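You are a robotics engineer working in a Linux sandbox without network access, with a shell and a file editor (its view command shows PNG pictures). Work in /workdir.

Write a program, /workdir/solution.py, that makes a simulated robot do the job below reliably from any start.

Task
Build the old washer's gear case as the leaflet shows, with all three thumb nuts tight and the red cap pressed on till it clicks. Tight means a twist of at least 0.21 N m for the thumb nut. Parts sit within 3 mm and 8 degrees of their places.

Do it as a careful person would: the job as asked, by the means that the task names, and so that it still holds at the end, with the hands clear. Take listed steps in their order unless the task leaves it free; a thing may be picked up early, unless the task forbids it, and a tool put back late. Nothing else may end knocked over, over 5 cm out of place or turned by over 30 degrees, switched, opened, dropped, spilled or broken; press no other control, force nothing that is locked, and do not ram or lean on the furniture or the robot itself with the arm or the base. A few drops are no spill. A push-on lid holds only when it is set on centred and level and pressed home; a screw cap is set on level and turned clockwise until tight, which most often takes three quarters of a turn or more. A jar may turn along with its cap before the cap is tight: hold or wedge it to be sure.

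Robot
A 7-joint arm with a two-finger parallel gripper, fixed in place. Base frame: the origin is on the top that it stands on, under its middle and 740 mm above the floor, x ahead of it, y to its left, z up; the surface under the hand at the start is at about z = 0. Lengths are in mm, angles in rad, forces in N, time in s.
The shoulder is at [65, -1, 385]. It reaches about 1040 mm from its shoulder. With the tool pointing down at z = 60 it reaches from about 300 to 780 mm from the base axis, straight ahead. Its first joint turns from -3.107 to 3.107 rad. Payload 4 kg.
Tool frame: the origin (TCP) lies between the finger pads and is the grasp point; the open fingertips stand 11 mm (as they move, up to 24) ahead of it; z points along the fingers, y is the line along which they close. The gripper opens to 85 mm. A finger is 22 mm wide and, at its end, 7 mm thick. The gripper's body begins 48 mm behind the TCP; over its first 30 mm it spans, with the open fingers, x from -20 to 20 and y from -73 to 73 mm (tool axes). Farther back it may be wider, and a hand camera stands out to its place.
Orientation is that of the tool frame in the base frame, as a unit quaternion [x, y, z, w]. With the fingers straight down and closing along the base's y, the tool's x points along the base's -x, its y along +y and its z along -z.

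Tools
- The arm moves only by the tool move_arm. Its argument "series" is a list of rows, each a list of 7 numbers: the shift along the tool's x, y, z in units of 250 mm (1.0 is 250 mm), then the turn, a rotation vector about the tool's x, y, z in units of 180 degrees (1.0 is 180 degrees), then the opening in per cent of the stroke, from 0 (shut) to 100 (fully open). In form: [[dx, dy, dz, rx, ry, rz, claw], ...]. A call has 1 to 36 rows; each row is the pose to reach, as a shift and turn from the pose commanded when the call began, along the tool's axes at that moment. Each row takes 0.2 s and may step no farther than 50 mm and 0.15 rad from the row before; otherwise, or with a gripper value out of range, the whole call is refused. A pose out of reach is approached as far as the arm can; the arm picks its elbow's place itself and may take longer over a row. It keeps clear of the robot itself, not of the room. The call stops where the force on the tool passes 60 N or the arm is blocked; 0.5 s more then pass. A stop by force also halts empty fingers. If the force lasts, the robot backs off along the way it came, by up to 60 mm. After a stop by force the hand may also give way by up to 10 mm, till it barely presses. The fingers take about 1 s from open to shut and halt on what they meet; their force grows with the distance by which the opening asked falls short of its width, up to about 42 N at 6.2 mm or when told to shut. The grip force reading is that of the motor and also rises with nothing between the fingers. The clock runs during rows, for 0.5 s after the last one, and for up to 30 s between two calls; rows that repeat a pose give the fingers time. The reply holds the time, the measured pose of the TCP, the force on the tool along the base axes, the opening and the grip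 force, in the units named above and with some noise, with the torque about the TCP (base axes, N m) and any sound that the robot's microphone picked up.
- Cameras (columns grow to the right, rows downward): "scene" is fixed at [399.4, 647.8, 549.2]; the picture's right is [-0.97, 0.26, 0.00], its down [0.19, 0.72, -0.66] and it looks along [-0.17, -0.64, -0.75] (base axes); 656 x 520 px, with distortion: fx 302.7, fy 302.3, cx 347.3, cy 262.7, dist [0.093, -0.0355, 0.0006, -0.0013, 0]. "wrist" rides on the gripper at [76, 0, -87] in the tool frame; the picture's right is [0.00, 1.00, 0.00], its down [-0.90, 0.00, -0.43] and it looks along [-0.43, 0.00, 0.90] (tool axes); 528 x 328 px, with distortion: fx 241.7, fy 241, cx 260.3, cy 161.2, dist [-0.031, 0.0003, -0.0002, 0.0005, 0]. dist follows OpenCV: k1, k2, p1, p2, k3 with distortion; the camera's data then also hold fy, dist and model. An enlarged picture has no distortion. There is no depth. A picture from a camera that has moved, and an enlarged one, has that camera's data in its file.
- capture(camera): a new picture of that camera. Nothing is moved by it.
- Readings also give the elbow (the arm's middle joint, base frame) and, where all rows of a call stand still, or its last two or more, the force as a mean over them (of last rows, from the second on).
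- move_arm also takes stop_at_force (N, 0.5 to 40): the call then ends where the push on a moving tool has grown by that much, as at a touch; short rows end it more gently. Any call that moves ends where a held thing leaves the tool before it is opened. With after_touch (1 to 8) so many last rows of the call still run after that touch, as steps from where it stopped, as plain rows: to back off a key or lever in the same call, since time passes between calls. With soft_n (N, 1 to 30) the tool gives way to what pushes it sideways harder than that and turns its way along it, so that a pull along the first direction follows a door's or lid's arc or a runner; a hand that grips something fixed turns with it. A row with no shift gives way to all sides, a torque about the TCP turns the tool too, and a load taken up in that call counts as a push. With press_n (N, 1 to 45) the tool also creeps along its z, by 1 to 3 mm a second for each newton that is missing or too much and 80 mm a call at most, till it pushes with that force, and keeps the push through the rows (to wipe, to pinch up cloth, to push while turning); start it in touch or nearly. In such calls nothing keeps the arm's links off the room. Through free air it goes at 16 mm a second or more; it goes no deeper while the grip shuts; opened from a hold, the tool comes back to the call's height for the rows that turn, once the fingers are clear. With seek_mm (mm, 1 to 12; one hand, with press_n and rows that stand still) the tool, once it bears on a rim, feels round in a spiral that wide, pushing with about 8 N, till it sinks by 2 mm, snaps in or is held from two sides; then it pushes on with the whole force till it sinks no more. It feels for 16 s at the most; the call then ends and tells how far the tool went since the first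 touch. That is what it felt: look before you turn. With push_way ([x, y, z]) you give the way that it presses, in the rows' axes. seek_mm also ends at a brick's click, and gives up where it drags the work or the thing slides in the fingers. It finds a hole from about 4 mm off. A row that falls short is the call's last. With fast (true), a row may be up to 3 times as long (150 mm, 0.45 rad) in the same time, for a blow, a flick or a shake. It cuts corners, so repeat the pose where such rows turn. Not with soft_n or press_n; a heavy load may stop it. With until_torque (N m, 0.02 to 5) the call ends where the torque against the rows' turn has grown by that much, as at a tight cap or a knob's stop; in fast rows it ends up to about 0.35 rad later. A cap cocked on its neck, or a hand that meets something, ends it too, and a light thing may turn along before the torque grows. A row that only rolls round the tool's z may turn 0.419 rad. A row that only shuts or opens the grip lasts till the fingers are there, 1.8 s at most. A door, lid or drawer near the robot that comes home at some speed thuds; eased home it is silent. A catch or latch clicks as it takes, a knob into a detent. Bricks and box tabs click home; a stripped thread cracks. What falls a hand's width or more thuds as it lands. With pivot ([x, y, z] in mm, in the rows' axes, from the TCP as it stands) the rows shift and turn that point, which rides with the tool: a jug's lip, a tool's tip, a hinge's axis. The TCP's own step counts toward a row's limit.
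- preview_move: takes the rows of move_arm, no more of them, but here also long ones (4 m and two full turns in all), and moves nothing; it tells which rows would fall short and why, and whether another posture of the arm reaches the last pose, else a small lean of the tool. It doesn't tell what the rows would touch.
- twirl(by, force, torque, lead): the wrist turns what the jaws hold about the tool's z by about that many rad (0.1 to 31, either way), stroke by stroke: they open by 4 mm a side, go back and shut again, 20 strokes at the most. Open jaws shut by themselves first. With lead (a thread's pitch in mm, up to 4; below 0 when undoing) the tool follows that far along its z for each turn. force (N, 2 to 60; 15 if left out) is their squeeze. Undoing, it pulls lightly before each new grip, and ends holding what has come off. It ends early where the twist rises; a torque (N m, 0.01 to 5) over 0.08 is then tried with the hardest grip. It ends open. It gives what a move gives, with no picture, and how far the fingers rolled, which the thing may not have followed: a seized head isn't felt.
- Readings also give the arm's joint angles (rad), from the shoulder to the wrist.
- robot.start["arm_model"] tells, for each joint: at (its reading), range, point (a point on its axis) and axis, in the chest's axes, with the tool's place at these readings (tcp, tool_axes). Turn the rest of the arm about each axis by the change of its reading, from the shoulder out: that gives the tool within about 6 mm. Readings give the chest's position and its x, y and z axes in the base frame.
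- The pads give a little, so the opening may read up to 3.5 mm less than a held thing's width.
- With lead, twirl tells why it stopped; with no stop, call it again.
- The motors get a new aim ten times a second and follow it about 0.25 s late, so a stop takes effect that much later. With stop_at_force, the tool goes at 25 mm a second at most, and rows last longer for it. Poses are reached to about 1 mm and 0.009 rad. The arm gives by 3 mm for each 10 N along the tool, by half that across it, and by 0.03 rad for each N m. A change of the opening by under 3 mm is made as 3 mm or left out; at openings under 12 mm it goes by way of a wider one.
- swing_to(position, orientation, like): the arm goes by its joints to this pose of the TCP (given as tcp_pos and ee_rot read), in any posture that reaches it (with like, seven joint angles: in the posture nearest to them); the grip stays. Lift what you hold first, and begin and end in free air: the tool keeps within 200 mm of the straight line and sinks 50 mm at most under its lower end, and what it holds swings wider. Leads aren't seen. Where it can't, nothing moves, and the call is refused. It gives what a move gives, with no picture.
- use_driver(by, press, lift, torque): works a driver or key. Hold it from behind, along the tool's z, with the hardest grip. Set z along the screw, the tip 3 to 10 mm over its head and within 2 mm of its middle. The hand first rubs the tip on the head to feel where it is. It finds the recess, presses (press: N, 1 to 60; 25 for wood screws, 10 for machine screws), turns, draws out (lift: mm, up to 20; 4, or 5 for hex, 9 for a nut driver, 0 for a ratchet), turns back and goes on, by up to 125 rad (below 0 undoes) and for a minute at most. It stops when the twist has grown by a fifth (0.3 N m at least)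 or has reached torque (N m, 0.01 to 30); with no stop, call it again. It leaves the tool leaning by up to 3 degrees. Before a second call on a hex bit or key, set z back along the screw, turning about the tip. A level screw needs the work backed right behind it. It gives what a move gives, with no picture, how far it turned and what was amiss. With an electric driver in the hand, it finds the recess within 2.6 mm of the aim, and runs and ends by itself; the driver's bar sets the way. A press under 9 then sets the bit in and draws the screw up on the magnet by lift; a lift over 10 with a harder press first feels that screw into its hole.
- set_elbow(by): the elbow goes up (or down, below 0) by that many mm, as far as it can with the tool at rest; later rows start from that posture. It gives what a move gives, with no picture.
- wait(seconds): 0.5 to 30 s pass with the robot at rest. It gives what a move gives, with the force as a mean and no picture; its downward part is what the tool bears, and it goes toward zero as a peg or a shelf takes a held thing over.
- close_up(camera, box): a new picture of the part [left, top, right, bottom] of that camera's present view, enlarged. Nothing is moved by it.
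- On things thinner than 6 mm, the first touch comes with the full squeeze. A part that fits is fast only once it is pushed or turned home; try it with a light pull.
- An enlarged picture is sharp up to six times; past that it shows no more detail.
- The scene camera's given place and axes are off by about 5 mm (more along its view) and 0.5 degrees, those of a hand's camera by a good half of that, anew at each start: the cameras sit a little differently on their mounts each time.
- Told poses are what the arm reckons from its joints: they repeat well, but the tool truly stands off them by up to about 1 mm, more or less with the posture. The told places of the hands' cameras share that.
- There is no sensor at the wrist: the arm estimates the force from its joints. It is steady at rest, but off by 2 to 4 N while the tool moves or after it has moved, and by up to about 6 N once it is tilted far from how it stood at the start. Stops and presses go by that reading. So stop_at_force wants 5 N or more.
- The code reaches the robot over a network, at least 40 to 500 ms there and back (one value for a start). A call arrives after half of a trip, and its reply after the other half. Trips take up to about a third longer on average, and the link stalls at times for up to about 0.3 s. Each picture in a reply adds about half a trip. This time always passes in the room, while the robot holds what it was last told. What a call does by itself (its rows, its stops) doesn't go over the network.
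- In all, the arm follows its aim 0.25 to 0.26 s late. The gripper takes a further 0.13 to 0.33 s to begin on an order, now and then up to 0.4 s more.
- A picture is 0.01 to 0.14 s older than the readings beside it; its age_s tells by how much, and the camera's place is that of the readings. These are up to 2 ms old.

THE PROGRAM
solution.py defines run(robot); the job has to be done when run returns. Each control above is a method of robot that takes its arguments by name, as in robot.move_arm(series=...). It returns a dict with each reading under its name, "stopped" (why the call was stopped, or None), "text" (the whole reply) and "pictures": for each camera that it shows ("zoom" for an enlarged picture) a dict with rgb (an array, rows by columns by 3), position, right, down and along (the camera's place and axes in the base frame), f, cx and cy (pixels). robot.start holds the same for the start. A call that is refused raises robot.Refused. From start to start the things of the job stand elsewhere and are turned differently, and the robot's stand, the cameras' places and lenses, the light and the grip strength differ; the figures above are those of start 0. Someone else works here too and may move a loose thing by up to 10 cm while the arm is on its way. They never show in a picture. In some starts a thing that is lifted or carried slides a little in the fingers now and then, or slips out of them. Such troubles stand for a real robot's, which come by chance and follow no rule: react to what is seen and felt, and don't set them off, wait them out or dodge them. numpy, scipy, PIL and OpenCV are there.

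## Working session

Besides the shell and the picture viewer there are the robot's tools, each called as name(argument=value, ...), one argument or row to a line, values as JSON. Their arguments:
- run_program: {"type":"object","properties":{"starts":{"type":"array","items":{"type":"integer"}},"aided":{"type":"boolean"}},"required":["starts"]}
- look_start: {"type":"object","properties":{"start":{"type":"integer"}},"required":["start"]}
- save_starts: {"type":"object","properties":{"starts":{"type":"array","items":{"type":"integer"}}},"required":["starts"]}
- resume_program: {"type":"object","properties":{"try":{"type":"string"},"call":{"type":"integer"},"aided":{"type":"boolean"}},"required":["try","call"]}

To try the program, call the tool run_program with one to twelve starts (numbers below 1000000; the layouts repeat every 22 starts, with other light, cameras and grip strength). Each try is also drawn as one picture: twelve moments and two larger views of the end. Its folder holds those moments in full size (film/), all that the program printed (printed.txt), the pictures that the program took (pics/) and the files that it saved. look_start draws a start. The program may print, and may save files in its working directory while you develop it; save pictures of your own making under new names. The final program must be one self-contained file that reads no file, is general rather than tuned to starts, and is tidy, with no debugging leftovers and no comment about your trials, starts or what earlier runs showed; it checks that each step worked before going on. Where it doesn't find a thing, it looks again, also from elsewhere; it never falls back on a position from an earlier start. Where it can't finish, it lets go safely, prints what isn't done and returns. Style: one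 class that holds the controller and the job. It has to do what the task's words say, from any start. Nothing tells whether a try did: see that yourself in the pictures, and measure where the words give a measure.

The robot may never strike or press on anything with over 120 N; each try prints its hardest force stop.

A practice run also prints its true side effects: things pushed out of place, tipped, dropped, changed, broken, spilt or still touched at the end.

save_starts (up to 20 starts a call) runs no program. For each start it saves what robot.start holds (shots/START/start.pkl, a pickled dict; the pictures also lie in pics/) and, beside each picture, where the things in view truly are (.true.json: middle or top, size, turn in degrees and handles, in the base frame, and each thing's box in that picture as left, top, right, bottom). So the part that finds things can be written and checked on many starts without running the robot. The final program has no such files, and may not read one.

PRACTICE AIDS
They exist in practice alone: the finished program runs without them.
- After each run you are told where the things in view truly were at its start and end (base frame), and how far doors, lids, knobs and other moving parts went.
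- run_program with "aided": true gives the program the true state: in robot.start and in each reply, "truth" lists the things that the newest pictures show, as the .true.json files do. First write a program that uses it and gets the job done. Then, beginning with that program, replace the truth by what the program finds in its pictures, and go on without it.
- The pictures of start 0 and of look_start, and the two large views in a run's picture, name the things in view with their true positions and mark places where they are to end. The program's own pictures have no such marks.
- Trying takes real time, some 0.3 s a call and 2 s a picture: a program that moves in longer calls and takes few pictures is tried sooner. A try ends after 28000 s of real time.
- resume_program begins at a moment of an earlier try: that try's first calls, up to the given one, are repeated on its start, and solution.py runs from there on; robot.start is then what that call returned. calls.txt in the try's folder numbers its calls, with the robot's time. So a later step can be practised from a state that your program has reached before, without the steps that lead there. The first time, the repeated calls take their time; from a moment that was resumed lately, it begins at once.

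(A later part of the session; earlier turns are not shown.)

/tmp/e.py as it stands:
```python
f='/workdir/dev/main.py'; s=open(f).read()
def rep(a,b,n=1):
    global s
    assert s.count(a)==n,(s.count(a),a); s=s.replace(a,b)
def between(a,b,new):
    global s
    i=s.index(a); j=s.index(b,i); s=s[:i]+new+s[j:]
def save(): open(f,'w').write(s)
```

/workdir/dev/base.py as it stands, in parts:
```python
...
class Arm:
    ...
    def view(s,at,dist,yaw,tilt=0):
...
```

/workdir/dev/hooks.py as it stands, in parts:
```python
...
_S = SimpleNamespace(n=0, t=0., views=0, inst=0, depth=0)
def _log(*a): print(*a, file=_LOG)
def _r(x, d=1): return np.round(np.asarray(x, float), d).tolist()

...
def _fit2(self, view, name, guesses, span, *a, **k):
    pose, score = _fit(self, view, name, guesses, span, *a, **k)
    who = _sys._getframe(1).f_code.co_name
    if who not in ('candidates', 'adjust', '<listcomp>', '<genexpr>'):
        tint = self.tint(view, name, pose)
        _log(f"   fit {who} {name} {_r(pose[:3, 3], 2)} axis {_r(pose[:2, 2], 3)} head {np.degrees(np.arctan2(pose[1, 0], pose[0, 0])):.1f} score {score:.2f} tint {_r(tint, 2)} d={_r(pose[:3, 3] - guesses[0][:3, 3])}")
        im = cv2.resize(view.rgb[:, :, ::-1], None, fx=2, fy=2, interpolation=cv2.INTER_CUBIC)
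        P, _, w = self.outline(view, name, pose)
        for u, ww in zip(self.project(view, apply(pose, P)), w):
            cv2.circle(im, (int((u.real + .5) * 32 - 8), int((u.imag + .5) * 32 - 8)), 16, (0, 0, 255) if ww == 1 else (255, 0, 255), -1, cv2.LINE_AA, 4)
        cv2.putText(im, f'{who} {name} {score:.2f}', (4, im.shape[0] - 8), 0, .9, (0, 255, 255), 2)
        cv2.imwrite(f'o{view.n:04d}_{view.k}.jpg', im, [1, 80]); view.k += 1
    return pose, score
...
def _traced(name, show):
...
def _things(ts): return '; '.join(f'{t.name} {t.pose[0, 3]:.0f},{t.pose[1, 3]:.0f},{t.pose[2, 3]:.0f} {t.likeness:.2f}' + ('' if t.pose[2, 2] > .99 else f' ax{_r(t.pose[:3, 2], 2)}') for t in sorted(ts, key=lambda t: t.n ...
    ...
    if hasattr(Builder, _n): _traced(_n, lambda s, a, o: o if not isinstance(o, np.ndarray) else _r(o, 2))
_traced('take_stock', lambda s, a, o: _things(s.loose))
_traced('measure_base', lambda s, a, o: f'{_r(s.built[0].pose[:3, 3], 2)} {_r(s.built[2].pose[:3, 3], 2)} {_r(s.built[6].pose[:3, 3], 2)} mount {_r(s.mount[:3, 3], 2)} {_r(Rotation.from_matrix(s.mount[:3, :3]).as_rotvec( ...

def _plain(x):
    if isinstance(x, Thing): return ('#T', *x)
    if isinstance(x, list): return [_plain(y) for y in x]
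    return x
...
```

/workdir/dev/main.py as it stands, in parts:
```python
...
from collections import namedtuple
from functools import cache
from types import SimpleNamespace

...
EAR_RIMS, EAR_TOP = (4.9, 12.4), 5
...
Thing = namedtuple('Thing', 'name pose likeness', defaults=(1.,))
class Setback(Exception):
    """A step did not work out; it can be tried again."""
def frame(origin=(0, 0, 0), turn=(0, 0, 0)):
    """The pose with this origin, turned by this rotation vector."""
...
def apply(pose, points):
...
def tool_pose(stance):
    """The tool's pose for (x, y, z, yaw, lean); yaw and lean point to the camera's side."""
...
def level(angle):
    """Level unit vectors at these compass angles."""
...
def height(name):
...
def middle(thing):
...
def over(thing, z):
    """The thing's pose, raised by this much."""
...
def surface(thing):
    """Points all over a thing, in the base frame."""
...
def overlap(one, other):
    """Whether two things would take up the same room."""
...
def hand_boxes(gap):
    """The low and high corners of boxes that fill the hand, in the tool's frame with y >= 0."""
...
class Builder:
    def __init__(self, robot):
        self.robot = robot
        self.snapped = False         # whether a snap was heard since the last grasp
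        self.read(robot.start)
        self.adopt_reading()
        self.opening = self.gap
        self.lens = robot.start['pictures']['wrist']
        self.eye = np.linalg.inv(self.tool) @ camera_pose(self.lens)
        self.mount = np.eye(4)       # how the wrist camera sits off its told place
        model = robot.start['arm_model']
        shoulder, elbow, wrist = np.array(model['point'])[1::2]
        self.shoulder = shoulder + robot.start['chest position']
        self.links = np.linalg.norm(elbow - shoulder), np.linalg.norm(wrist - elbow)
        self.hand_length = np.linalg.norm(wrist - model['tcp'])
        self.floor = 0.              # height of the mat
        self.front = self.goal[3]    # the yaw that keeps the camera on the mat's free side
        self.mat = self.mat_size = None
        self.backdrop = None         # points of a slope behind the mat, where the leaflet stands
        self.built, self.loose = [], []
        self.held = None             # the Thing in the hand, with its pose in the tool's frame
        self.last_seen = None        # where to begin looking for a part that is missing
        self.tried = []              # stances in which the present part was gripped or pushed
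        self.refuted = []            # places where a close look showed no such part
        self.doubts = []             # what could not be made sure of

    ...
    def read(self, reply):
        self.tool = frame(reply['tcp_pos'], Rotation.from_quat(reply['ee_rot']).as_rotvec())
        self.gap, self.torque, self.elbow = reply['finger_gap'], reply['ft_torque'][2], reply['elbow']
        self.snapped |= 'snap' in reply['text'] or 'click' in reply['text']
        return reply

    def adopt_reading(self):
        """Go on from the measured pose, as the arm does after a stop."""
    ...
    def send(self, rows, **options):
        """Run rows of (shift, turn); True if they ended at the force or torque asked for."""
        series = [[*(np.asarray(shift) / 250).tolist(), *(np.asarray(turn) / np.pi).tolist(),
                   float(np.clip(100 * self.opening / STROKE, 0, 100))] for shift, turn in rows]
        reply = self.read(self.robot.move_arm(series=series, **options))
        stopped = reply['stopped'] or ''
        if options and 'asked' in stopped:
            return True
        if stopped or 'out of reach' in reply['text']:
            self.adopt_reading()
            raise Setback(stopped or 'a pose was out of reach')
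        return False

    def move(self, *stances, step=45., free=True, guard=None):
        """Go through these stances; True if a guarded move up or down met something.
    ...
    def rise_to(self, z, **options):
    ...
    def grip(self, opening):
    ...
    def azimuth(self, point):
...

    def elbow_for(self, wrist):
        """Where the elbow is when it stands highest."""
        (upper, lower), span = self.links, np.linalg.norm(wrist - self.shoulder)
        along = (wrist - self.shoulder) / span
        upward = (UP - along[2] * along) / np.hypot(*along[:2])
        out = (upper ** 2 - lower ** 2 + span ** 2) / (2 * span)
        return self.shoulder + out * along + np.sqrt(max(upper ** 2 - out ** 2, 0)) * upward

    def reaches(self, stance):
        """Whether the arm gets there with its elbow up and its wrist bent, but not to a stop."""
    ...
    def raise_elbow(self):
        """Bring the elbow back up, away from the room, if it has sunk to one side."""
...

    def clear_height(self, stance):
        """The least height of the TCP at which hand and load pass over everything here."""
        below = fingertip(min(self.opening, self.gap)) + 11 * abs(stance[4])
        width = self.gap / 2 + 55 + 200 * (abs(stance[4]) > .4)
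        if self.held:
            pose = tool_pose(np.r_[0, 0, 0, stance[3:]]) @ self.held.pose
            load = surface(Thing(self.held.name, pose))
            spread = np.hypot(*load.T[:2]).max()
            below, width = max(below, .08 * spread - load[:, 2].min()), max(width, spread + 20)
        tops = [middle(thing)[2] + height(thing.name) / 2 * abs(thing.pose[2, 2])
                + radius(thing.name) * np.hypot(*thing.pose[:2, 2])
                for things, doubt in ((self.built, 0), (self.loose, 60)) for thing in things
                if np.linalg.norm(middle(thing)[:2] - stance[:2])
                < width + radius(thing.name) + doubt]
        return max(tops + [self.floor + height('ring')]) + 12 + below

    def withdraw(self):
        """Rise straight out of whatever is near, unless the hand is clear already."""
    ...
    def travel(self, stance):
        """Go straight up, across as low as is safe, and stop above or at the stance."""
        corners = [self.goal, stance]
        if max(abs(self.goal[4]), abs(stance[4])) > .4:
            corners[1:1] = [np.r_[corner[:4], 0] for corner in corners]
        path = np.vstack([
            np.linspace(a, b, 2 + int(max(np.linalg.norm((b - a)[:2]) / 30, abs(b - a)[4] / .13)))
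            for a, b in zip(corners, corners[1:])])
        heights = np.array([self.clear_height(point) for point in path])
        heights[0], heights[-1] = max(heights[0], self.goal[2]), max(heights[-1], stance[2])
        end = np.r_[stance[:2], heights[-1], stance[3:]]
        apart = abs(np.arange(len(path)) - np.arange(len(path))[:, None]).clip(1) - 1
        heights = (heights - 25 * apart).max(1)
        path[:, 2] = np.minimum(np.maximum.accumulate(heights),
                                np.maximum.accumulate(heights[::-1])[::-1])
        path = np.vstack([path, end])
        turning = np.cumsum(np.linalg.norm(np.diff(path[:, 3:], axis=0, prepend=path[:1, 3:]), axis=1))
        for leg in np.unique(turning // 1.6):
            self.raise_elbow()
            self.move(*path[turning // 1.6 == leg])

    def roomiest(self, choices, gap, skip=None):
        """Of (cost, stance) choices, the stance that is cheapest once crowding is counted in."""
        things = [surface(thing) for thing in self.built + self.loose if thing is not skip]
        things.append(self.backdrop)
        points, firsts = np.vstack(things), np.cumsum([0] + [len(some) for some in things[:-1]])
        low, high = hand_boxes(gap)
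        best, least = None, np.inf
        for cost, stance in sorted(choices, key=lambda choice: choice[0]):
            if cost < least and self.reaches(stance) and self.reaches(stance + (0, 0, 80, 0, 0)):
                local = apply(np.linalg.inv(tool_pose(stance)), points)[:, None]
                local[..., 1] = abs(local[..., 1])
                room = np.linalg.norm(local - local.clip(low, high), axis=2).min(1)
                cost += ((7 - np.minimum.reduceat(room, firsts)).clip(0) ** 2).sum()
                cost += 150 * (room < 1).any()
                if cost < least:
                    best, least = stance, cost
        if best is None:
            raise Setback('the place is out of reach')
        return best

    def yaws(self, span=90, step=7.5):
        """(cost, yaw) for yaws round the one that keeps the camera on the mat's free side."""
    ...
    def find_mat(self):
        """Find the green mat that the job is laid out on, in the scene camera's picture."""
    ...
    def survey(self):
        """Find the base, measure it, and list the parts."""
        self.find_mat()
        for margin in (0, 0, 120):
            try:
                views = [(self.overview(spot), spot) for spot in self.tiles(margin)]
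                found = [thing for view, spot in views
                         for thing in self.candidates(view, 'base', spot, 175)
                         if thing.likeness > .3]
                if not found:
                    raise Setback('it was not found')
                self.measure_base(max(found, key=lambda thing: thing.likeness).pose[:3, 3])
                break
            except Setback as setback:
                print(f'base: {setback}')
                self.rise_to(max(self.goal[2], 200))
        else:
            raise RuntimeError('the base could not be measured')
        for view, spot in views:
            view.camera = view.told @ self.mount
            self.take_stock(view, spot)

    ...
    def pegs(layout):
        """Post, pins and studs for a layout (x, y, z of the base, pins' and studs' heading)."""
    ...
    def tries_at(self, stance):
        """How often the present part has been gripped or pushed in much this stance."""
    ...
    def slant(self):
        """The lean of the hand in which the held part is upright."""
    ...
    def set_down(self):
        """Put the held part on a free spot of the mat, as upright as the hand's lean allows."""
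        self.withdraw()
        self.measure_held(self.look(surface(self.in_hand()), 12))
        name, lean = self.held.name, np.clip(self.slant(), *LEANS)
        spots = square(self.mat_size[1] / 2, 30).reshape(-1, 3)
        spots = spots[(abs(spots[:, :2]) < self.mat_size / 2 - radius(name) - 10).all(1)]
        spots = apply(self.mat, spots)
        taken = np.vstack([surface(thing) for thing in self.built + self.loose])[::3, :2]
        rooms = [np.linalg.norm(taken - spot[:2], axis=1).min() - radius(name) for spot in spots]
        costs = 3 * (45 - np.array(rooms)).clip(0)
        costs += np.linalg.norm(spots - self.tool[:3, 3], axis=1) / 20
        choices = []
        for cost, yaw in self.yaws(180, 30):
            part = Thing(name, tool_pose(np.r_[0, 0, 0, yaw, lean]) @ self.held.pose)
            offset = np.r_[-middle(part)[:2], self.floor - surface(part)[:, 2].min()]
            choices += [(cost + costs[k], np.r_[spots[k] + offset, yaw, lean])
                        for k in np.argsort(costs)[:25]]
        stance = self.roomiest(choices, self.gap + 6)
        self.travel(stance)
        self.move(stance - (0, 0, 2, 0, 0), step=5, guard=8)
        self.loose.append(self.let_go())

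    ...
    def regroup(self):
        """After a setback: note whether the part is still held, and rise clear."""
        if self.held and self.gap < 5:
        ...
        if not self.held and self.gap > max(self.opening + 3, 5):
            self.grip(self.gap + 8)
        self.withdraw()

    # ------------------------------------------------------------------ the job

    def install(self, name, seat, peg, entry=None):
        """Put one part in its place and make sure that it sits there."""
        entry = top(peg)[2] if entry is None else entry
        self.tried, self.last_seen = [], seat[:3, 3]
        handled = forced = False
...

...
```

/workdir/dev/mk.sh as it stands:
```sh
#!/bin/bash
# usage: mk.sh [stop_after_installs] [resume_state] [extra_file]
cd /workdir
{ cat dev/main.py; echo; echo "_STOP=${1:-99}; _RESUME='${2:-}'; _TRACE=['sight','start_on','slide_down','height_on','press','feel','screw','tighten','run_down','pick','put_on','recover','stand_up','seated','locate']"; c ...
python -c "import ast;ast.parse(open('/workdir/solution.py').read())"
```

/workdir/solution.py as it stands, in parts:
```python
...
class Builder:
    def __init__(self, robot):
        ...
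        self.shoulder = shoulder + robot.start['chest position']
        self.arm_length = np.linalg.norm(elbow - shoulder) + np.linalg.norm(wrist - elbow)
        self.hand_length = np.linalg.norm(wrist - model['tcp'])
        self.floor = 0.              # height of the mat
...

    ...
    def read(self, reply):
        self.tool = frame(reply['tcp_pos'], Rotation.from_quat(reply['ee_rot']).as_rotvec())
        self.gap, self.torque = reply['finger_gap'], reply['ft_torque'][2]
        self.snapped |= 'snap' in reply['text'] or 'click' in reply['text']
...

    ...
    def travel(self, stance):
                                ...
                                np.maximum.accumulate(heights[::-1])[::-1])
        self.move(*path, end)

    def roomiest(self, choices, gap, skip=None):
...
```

```bash
cd /workdir && cat > /tmp/p.py <<'E'
exec(open('/tmp/e.py').read())
between("    def reaches(self, stance):","    def raise_elbow(",'''    def reaches(self, stance):
        wrist = apply(tool_pose(stance), (0, 0, -self.hand_length))
        return (275 < np.linalg.norm(wrist - self.shoulder) < sum(self.links) - 25
                and abs(stance[3] - self.azimuth(wrist)) < 2.6)

''')
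save()
E
python /tmp/p.py && cat > dev/x_lean.py <<'E'

_read0=Builder.read
def _read(self,reply):
    _S.j=np.array(reply['joint angles']); return _read0(self,reply)
Builder.read=_read
def _build(self):
    number = int(_os.getcwd().split('start')[-1])
    self.find_mat(); self.floor=8.
    self.built=[Thing('stud',frame((x,y,30))) for x in range(0,750,60) for y in range(230,520,60)]
    P={0:(300,460),1:(502,433),2:(160,400),3:(620,380)}[number]
    home=_S.j.copy(); self.opening=40
    def st(tag): _log('LL',tag,'j',_r(_S.j,2),'sunk',_r((self.elbow_for(apply(self.tool,(0,0,-self.hand_length)))-self.elbow)[2],0),'elbow',_r(self.elbow,0))
    up=np.r_[P,150,self.front,0]; self.travel(up); st('start'); home=_S.j.copy()
    r=self.robot.preview_move(series=[[0,0,0,0,.3,0,50]]); _log('PV',r)
    r=self.robot.preview_move(series=[[0,0,0,0,0,.9,50],[0,0,0,0,0,-.9,50],[3,0,0,0,0,0,50]]); _log('PV',r)
    for lean in (1.08,-.63):
      for t in range(-135,136,45):
        stance=np.r_[P,30,self.azimuth(np.r_[P,0])+np.radians(t),lean]
        local=apply(np.linalg.inv(tool_pose(stance)),self.backdrop)[:,None]; local[...,1]=abs(local[...,1]); low,high=hand_boxes(40)
        if not(self.reaches(stance) and self.reaches(stance+(0,0,80,0,0))) or np.linalg.norm(local-local.clip(low,high),axis=2).min()<8: _log('LL skip',lean,t); continue
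        try:
            self.travel(stance); st(f'at {lean} {t}')
        except Setback as e: st(f'FAIL {lean} {t} {e}')
        try:
            self.travel(up); st('   back')
        except Setback as e: st(f'   FAIL back {e}')
        if abs(_S.j[4])>1.5:
            self.rise_to(270); p=tool_pose(np.r_[P,270,self.front,0])
            self.read(self.robot.swing_to(position=p[:3,3].tolist(),orientation=Rotation.from_matrix(p[:3,:3]).as_quat().tolist(),like=home.tolist())); self.adopt_reading(); st('   swung'); self.travel(up)
Builder.build=_build
E
dev/mk.sh 99 "" dev/x_lean.py
```

```text
(no output)
```

run_program(
  starts=[0,1,2,3],
)

```text
start 0: the program ran to its end; ended at 185 s after 57 calls; force stops 0; side effects: none; picture: runs/018_start0/film.png
truly, at the start (base frame, mm): thrust bearing middle [478.0, 472.0, 20.0], turned -180.0 degrees; thrust bearing middle [528.0, 472.0, 20.0], turned -180.0 degrees; flanged bush middle [485.0, 415.0, 26.0], turned -180.0 degrees; planet gear middle [215.0, 465.0, 21.0], turned -180.0 degrees; flanged bush middle [540.0, 415.0, 26.0], turned -180.0 degrees; planet gear middle [153.0, 465.0, 21.0], turned -180.0 degrees; flanged bush middle [595.0, 415.0, 26.0], turned -180.0 degrees; planet gear middle [91.0, 465.0, 21.0], turned -180.0 degrees; flanged bush middle [650.0, 415.0, 26.0], turned -180.0 degrees; planet gear middle [29.0, 465.0, 21.0], turned -180.0 degrees; sun gear shaft middle [485.0, 340.0, 51.0], turned -180.0 degrees; ring gear middle [615.0, 298.0, 27.0], turned -180.0 degrees; gear case cover middle [160.0, 303.0, 19.0], turned 180.0 degrees; shaft seal middle [25.0, 270.0, 20.0], turned -180.0 degrees; belt pulley middle [28.0, 345.0, 16.0], turned -180.0 degrees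; thumb nut middle [585.0, 472.0, 16.0], turned -180.0 degrees
truly, at the end (base frame, mm): thrust bearing middle [478.0, 472.0, 20.0], turned -180.0 degrees; thrust bearing middle [528.0, 472.0, 20.0], turned -180.0 degrees; flanged bush middle [485.0, 415.0, 26.0], turned -180.0 degrees; planet gear middle [215.0, 465.0, 21.0], turned -180.0 degrees; flanged bush middle [540.0, 415.0, 26.0], turned -180.0 degrees; planet gear middle [153.0, 465.0, 21.0], turned -180.0 degrees; flanged bush middle [595.0, 415.0, 26.0], turned -180.0 degrees; planet gear middle [91.0, 465.0, 21.0], turned -180.0 degrees; flanged bush middle [650.0, 415.0, 26.0], turned -180.0 degrees; planet gear middle [29.0, 465.0, 21.0], turned -180.0 degrees; sun gear shaft middle [485.0, 340.0, 51.0], turned -180.0 degrees; ring gear middle [615.0, 298.0, 27.0], turned -180.0 degrees; gear case cover middle [160.0, 303.0, 19.0], turned 180.0 degrees; shaft seal middle [25.0, 270.0, 20.0], turned -180.0 degrees; belt pulley middle [28.0, 345.0, 16.0], turned -180.0 degrees; thumb nut middle [585.0, 472.0, 16.0], turned -180.0 degrees
The gear case is built: the thumb nuts are tight and the cap has clicked.

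start 1: the program ran to its end; ended at 135 s after 48 calls; force stops 0; side effects: none; picture: runs/018_start1/film.png
truly, at the start (base frame, mm): thrust bearing middle [478.0, 472.0, 20.0], turned -180.0 degrees; thrust bearing middle [528.0, 472.0, 20.0], turned -180.0 degrees; flanged bush middle [485.0, 415.0, 26.0], turned -180.0 degrees; planet gear middle [215.0, 465.0, 21.0], turned -180.0 degrees; flanged bush middle [540.0, 415.0, 26.0], turned -180.0 degrees; planet gear middle [153.0, 465.0, 21.0], turned -180.0 degrees; flanged bush middle [595.0, 415.0, 26.0], turned -180.0 degrees; planet gear middle [91.0, 465.0, 21.0], turned -180.0 degrees; flanged bush middle [650.0, 415.0, 26.0], turned -180.0 degrees; planet gear middle [29.0, 465.0, 21.0], turned -180.0 degrees; sun gear shaft middle [485.0, 340.0, 51.0], turned -180.0 degrees; ring gear middle [615.0, 298.0, 27.0], turned -180.0 degrees; gear case cover middle [160.0, 303.0, 19.0], turned 180.0 degrees; shaft seal middle [25.0, 270.0, 20.0], turned -180.0 degrees; belt pulley middle [28.0, 345.0, 16.0], turned -180.0 degrees; thumb nut middle [585.0, 472.0, 16.0], turned -180.0 degrees
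truly, at the end (base frame, mm): thrust bearing middle [478.0, 472.0, 20.0], turned -180.0 degrees; thrust bearing middle [528.0, 472.0, 20.0], turned -180.0 degrees; flanged bush middle [485.0, 415.0, 26.0], turned -180.0 degrees; planet gear middle [215.0, 465.0, 21.0], turned -180.0 degrees; flanged bush middle [540.0, 415.0, 26.0], turned -180.0 degrees; planet gear middle [153.0, 465.0, 21.0], turned -180.0 degrees; flanged bush middle [595.0, 415.0, 26.0], turned -180.0 degrees; planet gear middle [91.0, 465.0, 21.0], turned -180.0 degrees; flanged bush middle [650.0, 415.0, 26.0], turned -180.0 degrees; planet gear middle [29.0, 465.0, 21.0], turned -180.0 degrees; sun gear shaft middle [485.0, 340.0, 51.0], turned -180.0 degrees; ring gear middle [615.0, 298.0, 27.0], turned -180.0 degrees; gear case cover middle [160.0, 303.0, 19.0], turned 180.0 degrees; shaft seal middle [25.0, 270.0, 20.0], turned -180.0 degrees; belt pulley middle [28.0, 345.0, 16.0], turned -180.0 degrees; thumb nut middle [585.0, 472.0, 16.0], turned -180.0 degrees
The gear case is built: the thumb nuts are tight and the cap has clicked.

start 2: the program ran to its end; ended at 160 s after 57 calls; force stops 0; side effects: none; picture: runs/018_start2/film.png
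truly, at the start (base frame, mm): thrust bearing middle [478.0, 472.0, 20.0], turned -180.0 degrees; thrust bearing middle [528.0, 472.0, 20.0], turned -180.0 degrees; flanged bush middle [485.0, 415.0, 26.0], turned -180.0 degrees; planet gear middle [215.0, 465.0, 21.0], turned -180.0 degrees; flanged bush middle [540.0, 415.0, 26.0], turned -180.0 degrees; planet gear middle [153.0, 465.0, 21.0], turned -180.0 degrees; flanged bush middle [595.0, 415.0, 26.0], turned -180.0 degrees; planet gear middle [91.0, 465.0, 21.0], turned -180.0 degrees; flanged bush middle [650.0, 415.0, 26.0], turned -180.0 degrees; planet gear middle [29.0, 465.0, 21.0], turned -180.0 degrees; sun gear shaft middle [485.0, 340.0, 51.0], turned -180.0 degrees; ring gear middle [615.0, 298.0, 27.0], turned -180.0 degrees; gear case cover middle [160.0, 303.0, 19.0], turned 180.0 degrees; shaft seal middle [25.0, 270.0, 20.0], turned -180.0 degrees; belt pulley middle [28.0, 345.0, 16.0], turned -180.0 degrees; thumb nut middle [585.0, 472.0, 16.0], turned -180.0 degrees
truly, at the end (base frame, mm): thrust bearing middle [478.0, 472.0, 20.0], turned -180.0 degrees; thrust bearing middle [528.0, 472.0, 20.0], turned -180.0 degrees; flanged bush middle [485.0, 415.0, 26.0], turned -180.0 degrees; planet gear middle [215.0, 465.0, 21.0], turned -180.0 degrees; flanged bush middle [540.0, 415.0, 26.0], turned -180.0 degrees; planet gear middle [153.0, 465.0, 21.0], turned -180.0 degrees; flanged bush middle [595.0, 415.0, 26.0], turned -180.0 degrees; planet gear middle [91.0, 465.0, 21.0], turned -180.0 degrees; flanged bush middle [650.0, 415.0, 26.0], turned -180.0 degrees; planet gear middle [29.0, 465.0, 21.0], turned -180.0 degrees; sun gear shaft middle [485.0, 340.0, 51.0], turned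 -180.0 degrees; ring gear middle [615.0, 298.0, 27.0], turned -180.0 degrees; gear case cover middle [160.0, 303.0, 19.0], turned 180.0 degrees; shaft seal middle [25.0, 270.0, 20.0], turned -180.0 degrees; belt pulley middle [28.0, 345.0, 16.0], turned -180.0 degrees; thumb nut middle [585.0, 472.0, 16.0], turned -180.0 degrees
The gear case is built: the thumb nuts are tight and the cap has clicked.

start 3: the program ran to its end; ended at 97 s after 33 calls; force stops 0; side effects: none; picture: runs/018_start3/film.png
truly, at the start (base frame, mm): thrust bearing middle [478.0, 472.0, 20.0], turned -180.0 degrees; thrust bearing middle [528.0, 472.0, 20.0], turned -180.0 degrees; flanged bush middle [485.0, 415.0, 26.0], turned -180.0 degrees; planet gear middle [215.0, 465.0, 21.0], turned -180.0 degrees; flanged bush middle [540.0, 415.0, 26.0], turned -180.0 degrees; planet gear middle [153.0, 465.0, 21.0], turned -180.0 degrees; flanged bush middle [595.0, 415.0, 26.0], turned -180.0 degrees; planet gear middle [91.0, 465.0, 21.0], turned -180.0 degrees; flanged bush middle [650.0, 415.0, 26.0], turned -180.0 degrees; planet gear middle [29.0, 465.0, 21.0], turned -180.0 degrees; sun gear shaft middle [485.0, 340.0, 51.0], turned -180.0 degrees; ring gear middle [615.0, 298.0, 27.0], turned -180.0 degrees; gear case cover middle [160.0, 303.0, 19.0], turned 180.0 degrees; shaft seal middle [25.0, 270.0, 20.0], turned -180.0 degrees; belt pulley middle [28.0, 345.0, 16.0], turned -180.0 degrees; thumb nut middle [585.0, 472.0, 16.0], turned -180.0 degrees
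truly, at the end (base frame, mm): thrust bearing middle [478.0, 472.0, 20.0], turned -180.0 degrees; thrust bearing middle [528.0, 472.0, 20.0], turned -180.0 degrees; flanged bush middle [485.0, 415.0, 26.0], turned -180.0 degrees; planet gear middle [215.0, 465.0, 21.0], turned -180.0 degrees; flanged bush middle [540.0, 415.0, 26.0], turned -180.0 degrees; planet gear middle [153.0, 465.0, 21.0], turned -180.0 degrees; flanged bush middle [595.0, 415.0, 26.0], turned -180.0 degrees; planet gear middle [91.0, 465.0, 21.0], turned -180.0 degrees; flanged bush middle [650.0, 415.0, 26.0], turned -180.0 degrees; planet gear middle [29.0, 465.0, 21.0], turned -180.0 degrees; sun gear shaft middle [485.0, 340.0, 51.0], turned -180.0 degrees; ring gear middle [615.0, 298.0, 27.0], turned -180.0 degrees; gear case cover middle [160.0, 303.0, 19.0], turned 180.0 degrees; shaft seal middle [25.0, 270.0, 20.0], turned -180.0 degrees; belt pulley middle [28.0, 345.0, 16.0], turned -180.0 degrees; thumb nut middle [585.0, 472.0, 16.0], turned -180.0 degrees
The gear case is built: the thumb nuts are tight and the cap has clicked.
```

```bash
cd /workdir && grep -h "^PV" runs/018_start0/log.txt | cut -c1-500; for s in 0 1 2 3; do echo == $s; grep -E "^LL|set_elbow" runs/018_start$s/log.txt | grep -v skip | sed -E 's/^#[0-9]* t=[0-9]* r=[0-9]* set_elbow\[0\] [a-z_<]* (\{[^}]*\}).*/      E \1/; s/, /,/g; s/ elbow .*//' | awk '/^LL    back/{printf " <- back %s %s\n",$4,$6; next} /^LL at/{printf "%s %s %s %s",$3,$4,$6,$8; next} /  E /{printf " E"; next} {print}' | cut -c1-200; done
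```

```text
PV {'stopped': None, 'text': 'every row is in reach', 'every row is in reach': '', 'pictures': {}}
PV {'stopped': None, 'text': 'would fall short: row 3 (row 3: joint 4 at its end (1 is at the shoulder); short by 518.0 mm and 1.955 rad; no clear posture reaches the last pose from here)', 'would fall short': 'row 3 (row 3: joint 4 at its end (1 is at the shoulder); short by 518.0 mm and 1.955 rad; no clear posture reaches the last pose from here)', 'pictures': {}}
== 0
LL start j [1.25,0.79,0.26,1.59,-0.26,0.8,0.7] sunk 4.0
1.08 -90 [1.88,1.29,0.63,1.29,0.37,1.2,-2.22] 33.0 <- back [0.8,0.85,-0.49,1.56,0.5,0.85,0.08] 19.0
1.08 -45 [1.16,1.21,-0.65,2.04,1.98,1.65,-2.9] 60.0 E E <- back [0.8,0.85,-0.5,1.56,0.5,0.86,0.08] 19.0
1.08 0 [1.22,1.12,0.18,2.46,0.04,-1.52,-0.17] 2.0 <- back [0.93,0.81,-0.26,1.57,0.25,0.8,0.28] 6.0
1.08 45 [-0.13,1.48,-1.06,2.02,0.57,-0.02,1.14] 170.0 E <- back [1.54,0.9,0.8,1.6,2.39,-0.97,-2.06] 43.0
LL    swung j [1.18,0.61,0.14,1.45,-0.08,1.08,0.55] sunk 1.0
1.08 90 [0.26,1.37,-0.74,1.25,-0.24,1.19,2.16] 59.0 E <- back [1.48,0.87,0.67,1.6,-0.65,0.91,1.0] 30.0
 E-0.63 -135 [0.42,0.89,-0.51,1.97,-1.12,0.2,-0.87] 25.0 <- back [0.99,0.8,-0.17,1.57,0.17,0.79,0.34] 3.0
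-0.63 -90 [0.76,0.97,0.01,1.47,-0.7,1.06,-0.76] 2.0 <- back [0.97,0.8,-0.2,1.57,0.2,0.79,0.33] 4.0
-0.63 -45 [0.89,1.19,-0.02,0.92,-0.32,1.58,-0.5] 3.0 <- back [0.98,0.8,-0.18,1.57,0.18,0.79,0.34] 4.0
-0.63 0 [1.08,1.32,-0.03,0.61,0.03,1.84,0.0] 2.0 <- back [0.98,0.8,-0.19,1.57,0.19,0.79,0.32] 3.0
-0.63 45 [1.26,1.19,-0.08,0.92,0.4,1.59,0.47] 1.0 <- back [0.98,0.8,-0.18,1.57,0.18,0.79,0.34] 3.0
-0.63 90 [1.37,0.97,-0.1,1.48,0.78,1.09,0.72] 1.0 <- back [0.99,0.8,-0.17,1.57,0.17,0.8,0.34] 4.0
-0.63 135 [1.71,0.84,0.45,2.0,1.26,0.24,0.79] 14.0 <- back [1.01,0.79,-0.12,1.57,0.12,0.78,0.38] 2.0
== 1
LL start j [0.92,0.99,0.31,1.14,-0.3,1.06,1.0] sunk 8.0
 E1.08 -90 [1.33,1.41,0.43,0.78,0.55,1.48,-2.14] 11.0 <- back [0.5,1.07,-0.64,1.12,0.62,1.13,0.44] 34.0
1.08 -45 [1.81,1.38,1.02,1.78,0.72,0.13,-2.26] 125.0 E <- back [0.39,1.2,-1.01,1.11,0.97,1.28,0.28] 81.0
 E1.08 0 [0.73,1.04,-0.05,2.15,0.01,-1.13,0.04] 1.0 <- back [0.7,0.99,-0.16,1.13,0.15,1.04,0.72] 6.0
1.08 45 [-0.26,1.49,-1.1,1.72,0.14,0.12,1.48] 160.0 E <- back [1.09,1.06,0.73,1.15,-0.68,1.17,1.21] 36.0
1.08 90 [0.38,1.4,0.07,0.75,-1.0,1.64,2.29] 5.0 <- back [1.1,1.06,0.74,1.15,-0.7,1.17,1.22] 38.0
 E-0.63 -135 [0.24,0.98,-0.46,1.62,-0.57,0.35,-1.51] 22.0 <- back [0.55,1.04,-0.52,1.12,0.5,1.09,0.51] 23.0
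-0.63 -90 [0.36,1.18,-0.3,1.0,-0.35,1.19,-1.14] 12.0 <- back [0.54,1.04,-0.53,1.12,0.52,1.1,0.5] 25.0
-0.63 90 [0.92,1.18,-0.34,1.01,0.93,1.37,0.87] 12.0 <- back [0.54,1.04,-0.52,1.12,0.5,1.1,0.52] 24.0
 E-0.63 135 [1.33,0.95,0.49,1.66,0.52,0.32,1.57] 19.0 <- back [0.86,0.98,0.18,1.13,-0.18,1.05,0.92] 4.0
== 2
LL start j [1.33,0.62,0.01,1.96,-0.02,0.56,0.27] sunk -1.0
1.08 -90 [1.89,1.1,-0.03,1.65,0.88,1.33,-2.82] -1.0 <- back [0.72,0.88,-0.96,1.94,0.97,0.87,-0.63] 67.0
 ELL FAIL 1.08 -45 a pose was out of reach j [1.26,1.42,-1.04,2.32,1.91,2.05,-3.06] sunk 169.0
 E E <- back [0.93,0.72,-0.59,1.94,0.64,0.67,-0.35] 21.0
1.08 45 [0.19,1.18,-0.53,2.3,1.36,-0.59,0.4] 42.0 <- back [0.91,0.73,-0.61,1.94,0.65,0.68,-0.35] 23.0
 E1.08 90 [0.34,1.26,-0.68,1.63,-0.28,1.02,2.33] 55.0 E <- back [1.82,0.72,0.74,1.98,-0.73,0.72,0.94] 27.0
-0.63 -135 [1.25,0.79,0.49,2.33,-1.76,0.94,-0.24] 15.0 E <- back [1.06,0.67,-0.39,1.95,0.42,0.61,-0.15] 8.0
-0.63 -90 [0.67,0.89,-0.36,1.83,-0.44,0.76,-0.81] 11.0 <- back [1.06,0.66,-0.37,1.95,0.41,0.6,-0.13] 7.0
-0.63 -45 [0.92,1.01,-0.31,1.44,-0.09,1.25,-0.56] 8.0 <- back [1.06,0.67,-0.39,1.95,0.42,0.61,-0.15] 8.0
-0.63 0 [1.19,1.07,-0.28,1.27,0.2,1.47,-0.16] 5.0 <- back [1.06,0.66,-0.37,1.95,0.41,0.6,-0.14] 8.0
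-0.63 45 [1.38,1.02,-0.33,1.44,0.57,1.38,0.18] 8.0 <- back [1.06,0.67,-0.37,1.95,0.4,0.6,-0.13] 7.0
-0.63 90 [1.5,0.88,-0.36,1.84,1.0,1.08,0.35] 11.0 <- back [1.08,0.66,-0.35,1.95,0.39,0.59,-0.12] 6.0
-0.63 135 [1.37,0.83,-0.51,2.3,1.79,0.96,0.25] 23.0 E <- back [1.54,0.63,0.3,1.97,-0.32,0.59,0.55] 2.0
== 3
LL start j [0.68,1.14,0.26,0.78,-0.25,1.25,1.08] sunk 7.0
1.08 -45 [1.59,1.51,1.2,1.58,-0.55,0.23,-1.06] 163.0 E <- back [0.35,1.27,-0.9,0.75,0.86,1.38,0.64] 54.0
 E1.08 0 [0.46,1.07,-0.18,1.96,-0.04,-0.96,0.18] 5.0 <- back [0.57,1.13,-0.07,0.78,0.07,1.24,0.95] 6.0
-0.63 -135 [0.33,1.0,-0.05,1.41,-0.95,0.61,-1.34] 4.0 <- back [0.55,1.13,-0.13,0.78,0.13,1.23,0.92] 7.0
-0.63 -90 [0.34,1.32,0.02,0.6,-0.63,1.44,-1.14] 8.0 <- back [0.55,1.14,-0.14,0.78,0.14,1.23,0.91] 6.0
-0.63 90 [0.88,1.3,0.07,0.64,0.56,1.4,1.17] 4.0 <- back [0.54,1.14,-0.16,0.78,0.14,1.24,0.92] 7.0
-0.63 135 [0.95,1.0,0.22,1.42,0.77,0.52,1.46] 4.0 <- back [0.56,1.13,-0.1,0.78,0.1,1.23,0.93] 6.0
```

```bash
cd /workdir && cat > /tmp/p.py <<'E'
exec(open('/tmp/e.py').read())
between("    def elbow_for(self","    def clear_height(",'''    def reaches(self, stance):
        """Whether the arm gets there; leaning far at a slant to the arm turns its wrist over."""
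        wrist = apply(tool_pose(stance), (0, 0, -self.hand_length))
        aside = abs(stance[3] - self.azimuth(stance[:3]))
        return (275 < np.linalg.norm(wrist - self.shoulder) < self.arm_length - 25
                and aside < 2.6 and (stance[4] < .52 or aside < .35 or 1.3 < aside < 1.7))

    def untwist(self):
        """Swing the arm back into the posture that it began in, high over the mat's front."""
        stance = np.r_[apply(self.mat, (self.mat_size[0] / 4, 0, 280)), self.front, 0]
        with suppress(Setback):
            self.rise_to(stance[2])
            self.move(np.r_[stance[:3], self.goal[3:]])
        with suppress(self.robot.Refused):
            self.read(self.robot.swing_to(
                position=stance[:3].tolist(), like=self.robot.start['joint angles'],
                orientation=Rotation.from_matrix(tool_pose(stance)[:3, :3]).as_quat().tolist()))
        self.adopt_reading()
        self.strained = False

''')
rep("        self.links = np.linalg.norm(elbow - shoulder), np.linalg.norm(wrist - elbow)\n","        self.arm_length = np.linalg.norm(elbow - shoulder) + np.linalg.norm(wrist - elbow)\n")
rep("self.gap, self.torque, self.elbow = reply['finger_gap'], reply['ft_torque'][2], reply['elbow']","self.gap, self.torque = reply['finger_gap'], reply['ft_torque'][2]")
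between("        path = np.vstack([path, end])\n","\n    def roomiest","        self.move(*path, end)\n")
rep('''        if stopped or 'out of reach' in reply['text']:
            self.adopt_reading()
''','''        self.strained |= 'out of reach' in reply['text']
        if stopped or 'out of reach' in reply['text']:
            self.adopt_reading()
''')
rep('''        self.read(robot.start)
''','''        self.strained = False        # whether a joint has come to its end
        self.read(robot.start)
''')
rep('''            self.grip(self.gap + 8)
        self.withdraw()
''','''            self.grip(self.gap + 8)
        if self.strained:
            self.untwist()
        self.withdraw()
''')
rep("from functools import cache\n","from contextlib import suppress\nfrom functools import cache\n")
rep('''        for cost, yaw in self.yaws(180, 30):''','''        for cost, yaw in self.yaws(180, 15):''')
rep('''            choices += [(cost + costs[k], np.r_[spots[k] + offset, yaw, lean])
                        for k in np.argsort(costs)[:25]]
        stance = self.roomiest(choices, self.gap + 6)
''','''            stances = [np.r_[spot + offset, yaw, lean] for spot in spots]
            choices += [(cost + more + 30 * self.tries_at(stance), stance)
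                        for more, stance in zip(costs, stances)]
        stance = self.roomiest(choices, self.gap + 6)
        self.tried.append(stance)
''')
rep('''        self.tried, self.last_seen = [], seat[:3, 3]''','''        self.tried, self.refuted, self.last_seen = [], [], seat[:3, 3]''')
rep('''                self.rise_to(max(self.goal[2], 200))
        else:''','''                self.untwist()
        else:''')
save()
E
python /tmp/p.py && cat > dev/x_drop.py <<'E'

def _truthof(self, word):
    r = self.robot.capture(camera='wrist'); t = r.get('truth', []); t = t['things'] if isinstance(t, dict) else t
    return [(x['centre'], x['tilt']) for x in t if word in x['name'] and x['tilt'] > 3]
_pick0 = Builder.pick
def _pick(self, name):
    _pick0(self, name)
    if name not in _S.todo: return
    mode = _S.todo.pop(name); rng = _S.rng; base = self.built[0].pose[:3, 3]
    self.withdraw()
    if mode == 'base':
        self.travel(np.r_[base[:2] + rng.uniform(35, 85) * level(rng.uniform(0, 6.28))[:2], 0, self.front, 0])
    else:
        choices = []
        for _ in range(300):
            lean = rng.choice([1.08, 1.08, -.63]) if name in ('bush', 'sun') else 1.08
            yaw = self.front + rng.uniform(-3, 3); spot = np.r_[rng.uniform(80, 640), rng.uniform(280, 450), 0]
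            part = Thing(name, tool_pose(np.r_[0, 0, 0, yaw, lean]) @ self.held.pose)
            stance = np.r_[spot + np.r_[-middle(part)[:2], self.floor + 10 - surface(part)[:, 2].min()], yaw, lean]
            there = Thing(name, tool_pose(stance) @ self.held.pose)
            if not any(overlap(there, o) for o in self.built + self.loose): choices.append((rng.uniform(0, 20), stance))
        stance = self.roomiest(choices, self.gap + 14); self.travel(stance); self.move(stance, step=8, guard=10)
    self.grip(self.gap + 14); self.held = None; self.last_seen = self.tool[:3, 3].copy()
    self.rise_to(self.goal[2] + 60)
    _log('DD', name, mode, _r(self.last_seen, 0), _truthof(self, name))
    raise Setback('forced drop')
Builder.pick = _pick
_sd0 = Builder.set_down
def _sd(self):
    name = self.held.name; _log('SD', name, 'slant', round(self.slant(), 2)); _sd0(self); _log('SD done', _r(self.goal, 2), _truthof(self, name))
Builder.set_down = _sd
def _build(self):
    number = int(_os.getcwd().split('start')[-1]); _S.rng = np.random.default_rng(number + _SEED)
    _S.todo = {n: _S.rng.choice(['mat', 'base'], p=[.65, .35]) for n in ('bush', 'planet', 'sun', 'nut', 'cap')}
    self.survey()
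    base, post, *pegs = self.built
    self.install('bearing', over(post, 0), post)
    bushes = [self.install('bush', over(pin, 0), pin) for pin in pegs[:1]]
    self.install('planet', over(bushes[0], 10), bushes[0])
    sun = self.install('sun', over(post, height('bearing')), post)
    self.install('nut', over(pegs[4], height('ring') + EAR_TOP), pegs[4])
    self.install('cap', over(sun, 85 - 12), sun)
Builder.build = _build
_SEED = 0
E
sed -i "s/'recover','stand_up','seated','locate'/'search','untwist'/" dev/mk.sh && python - <<'E'
s=open('/workdir/dev/hooks.py').read()
s=s.replace("_traced('take_stock'","_traced('locate', lambda s, a, o: _things([a[0]]) + ' => ' + (_things([o]) if o else 'None'))\n_traced('candidates', lambda s, a, o: _things(o) if len(a) > 3 and a[3] < 175 else '.') if 0 else None\n_traced('take_stock'")
s=s.replace("if who not in ('candidates', 'adjust', '<listcomp>', '<genexpr>'):","if who not in ('candidates', 'adjust', '<listcomp>', '<genexpr>', 'fit_tilted'):")
s=s.replace("def _plain(x):","""_cand = Builder.candidates
def _cand2(self, view, name, spot, span, fallen=False):
    out = _cand(self, view, name, spot, span, fallen)
    if fallen: _log('  -> fallen', view.n, _r(spot, 0), _things([t for t in out if t.likeness > .15]))
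    return out
Builder.candidates = _cand2
def _plain(x):""")
open('/workdir/dev/hooks.py','w').write(s)
E
python - <<'E'
import sys; sys.path.insert(0,'/workdir/dev')
from main import *
# cap seat relative to the sun's foot in the real build
print(14+38+21+10+16-(14+10))
E
sed -i 's/over(sun, 85 - 12)/over(sun, 75)/' dev/x_drop.py; dev/mk.sh 99 "" dev/x_drop.py
```

```text
75
```

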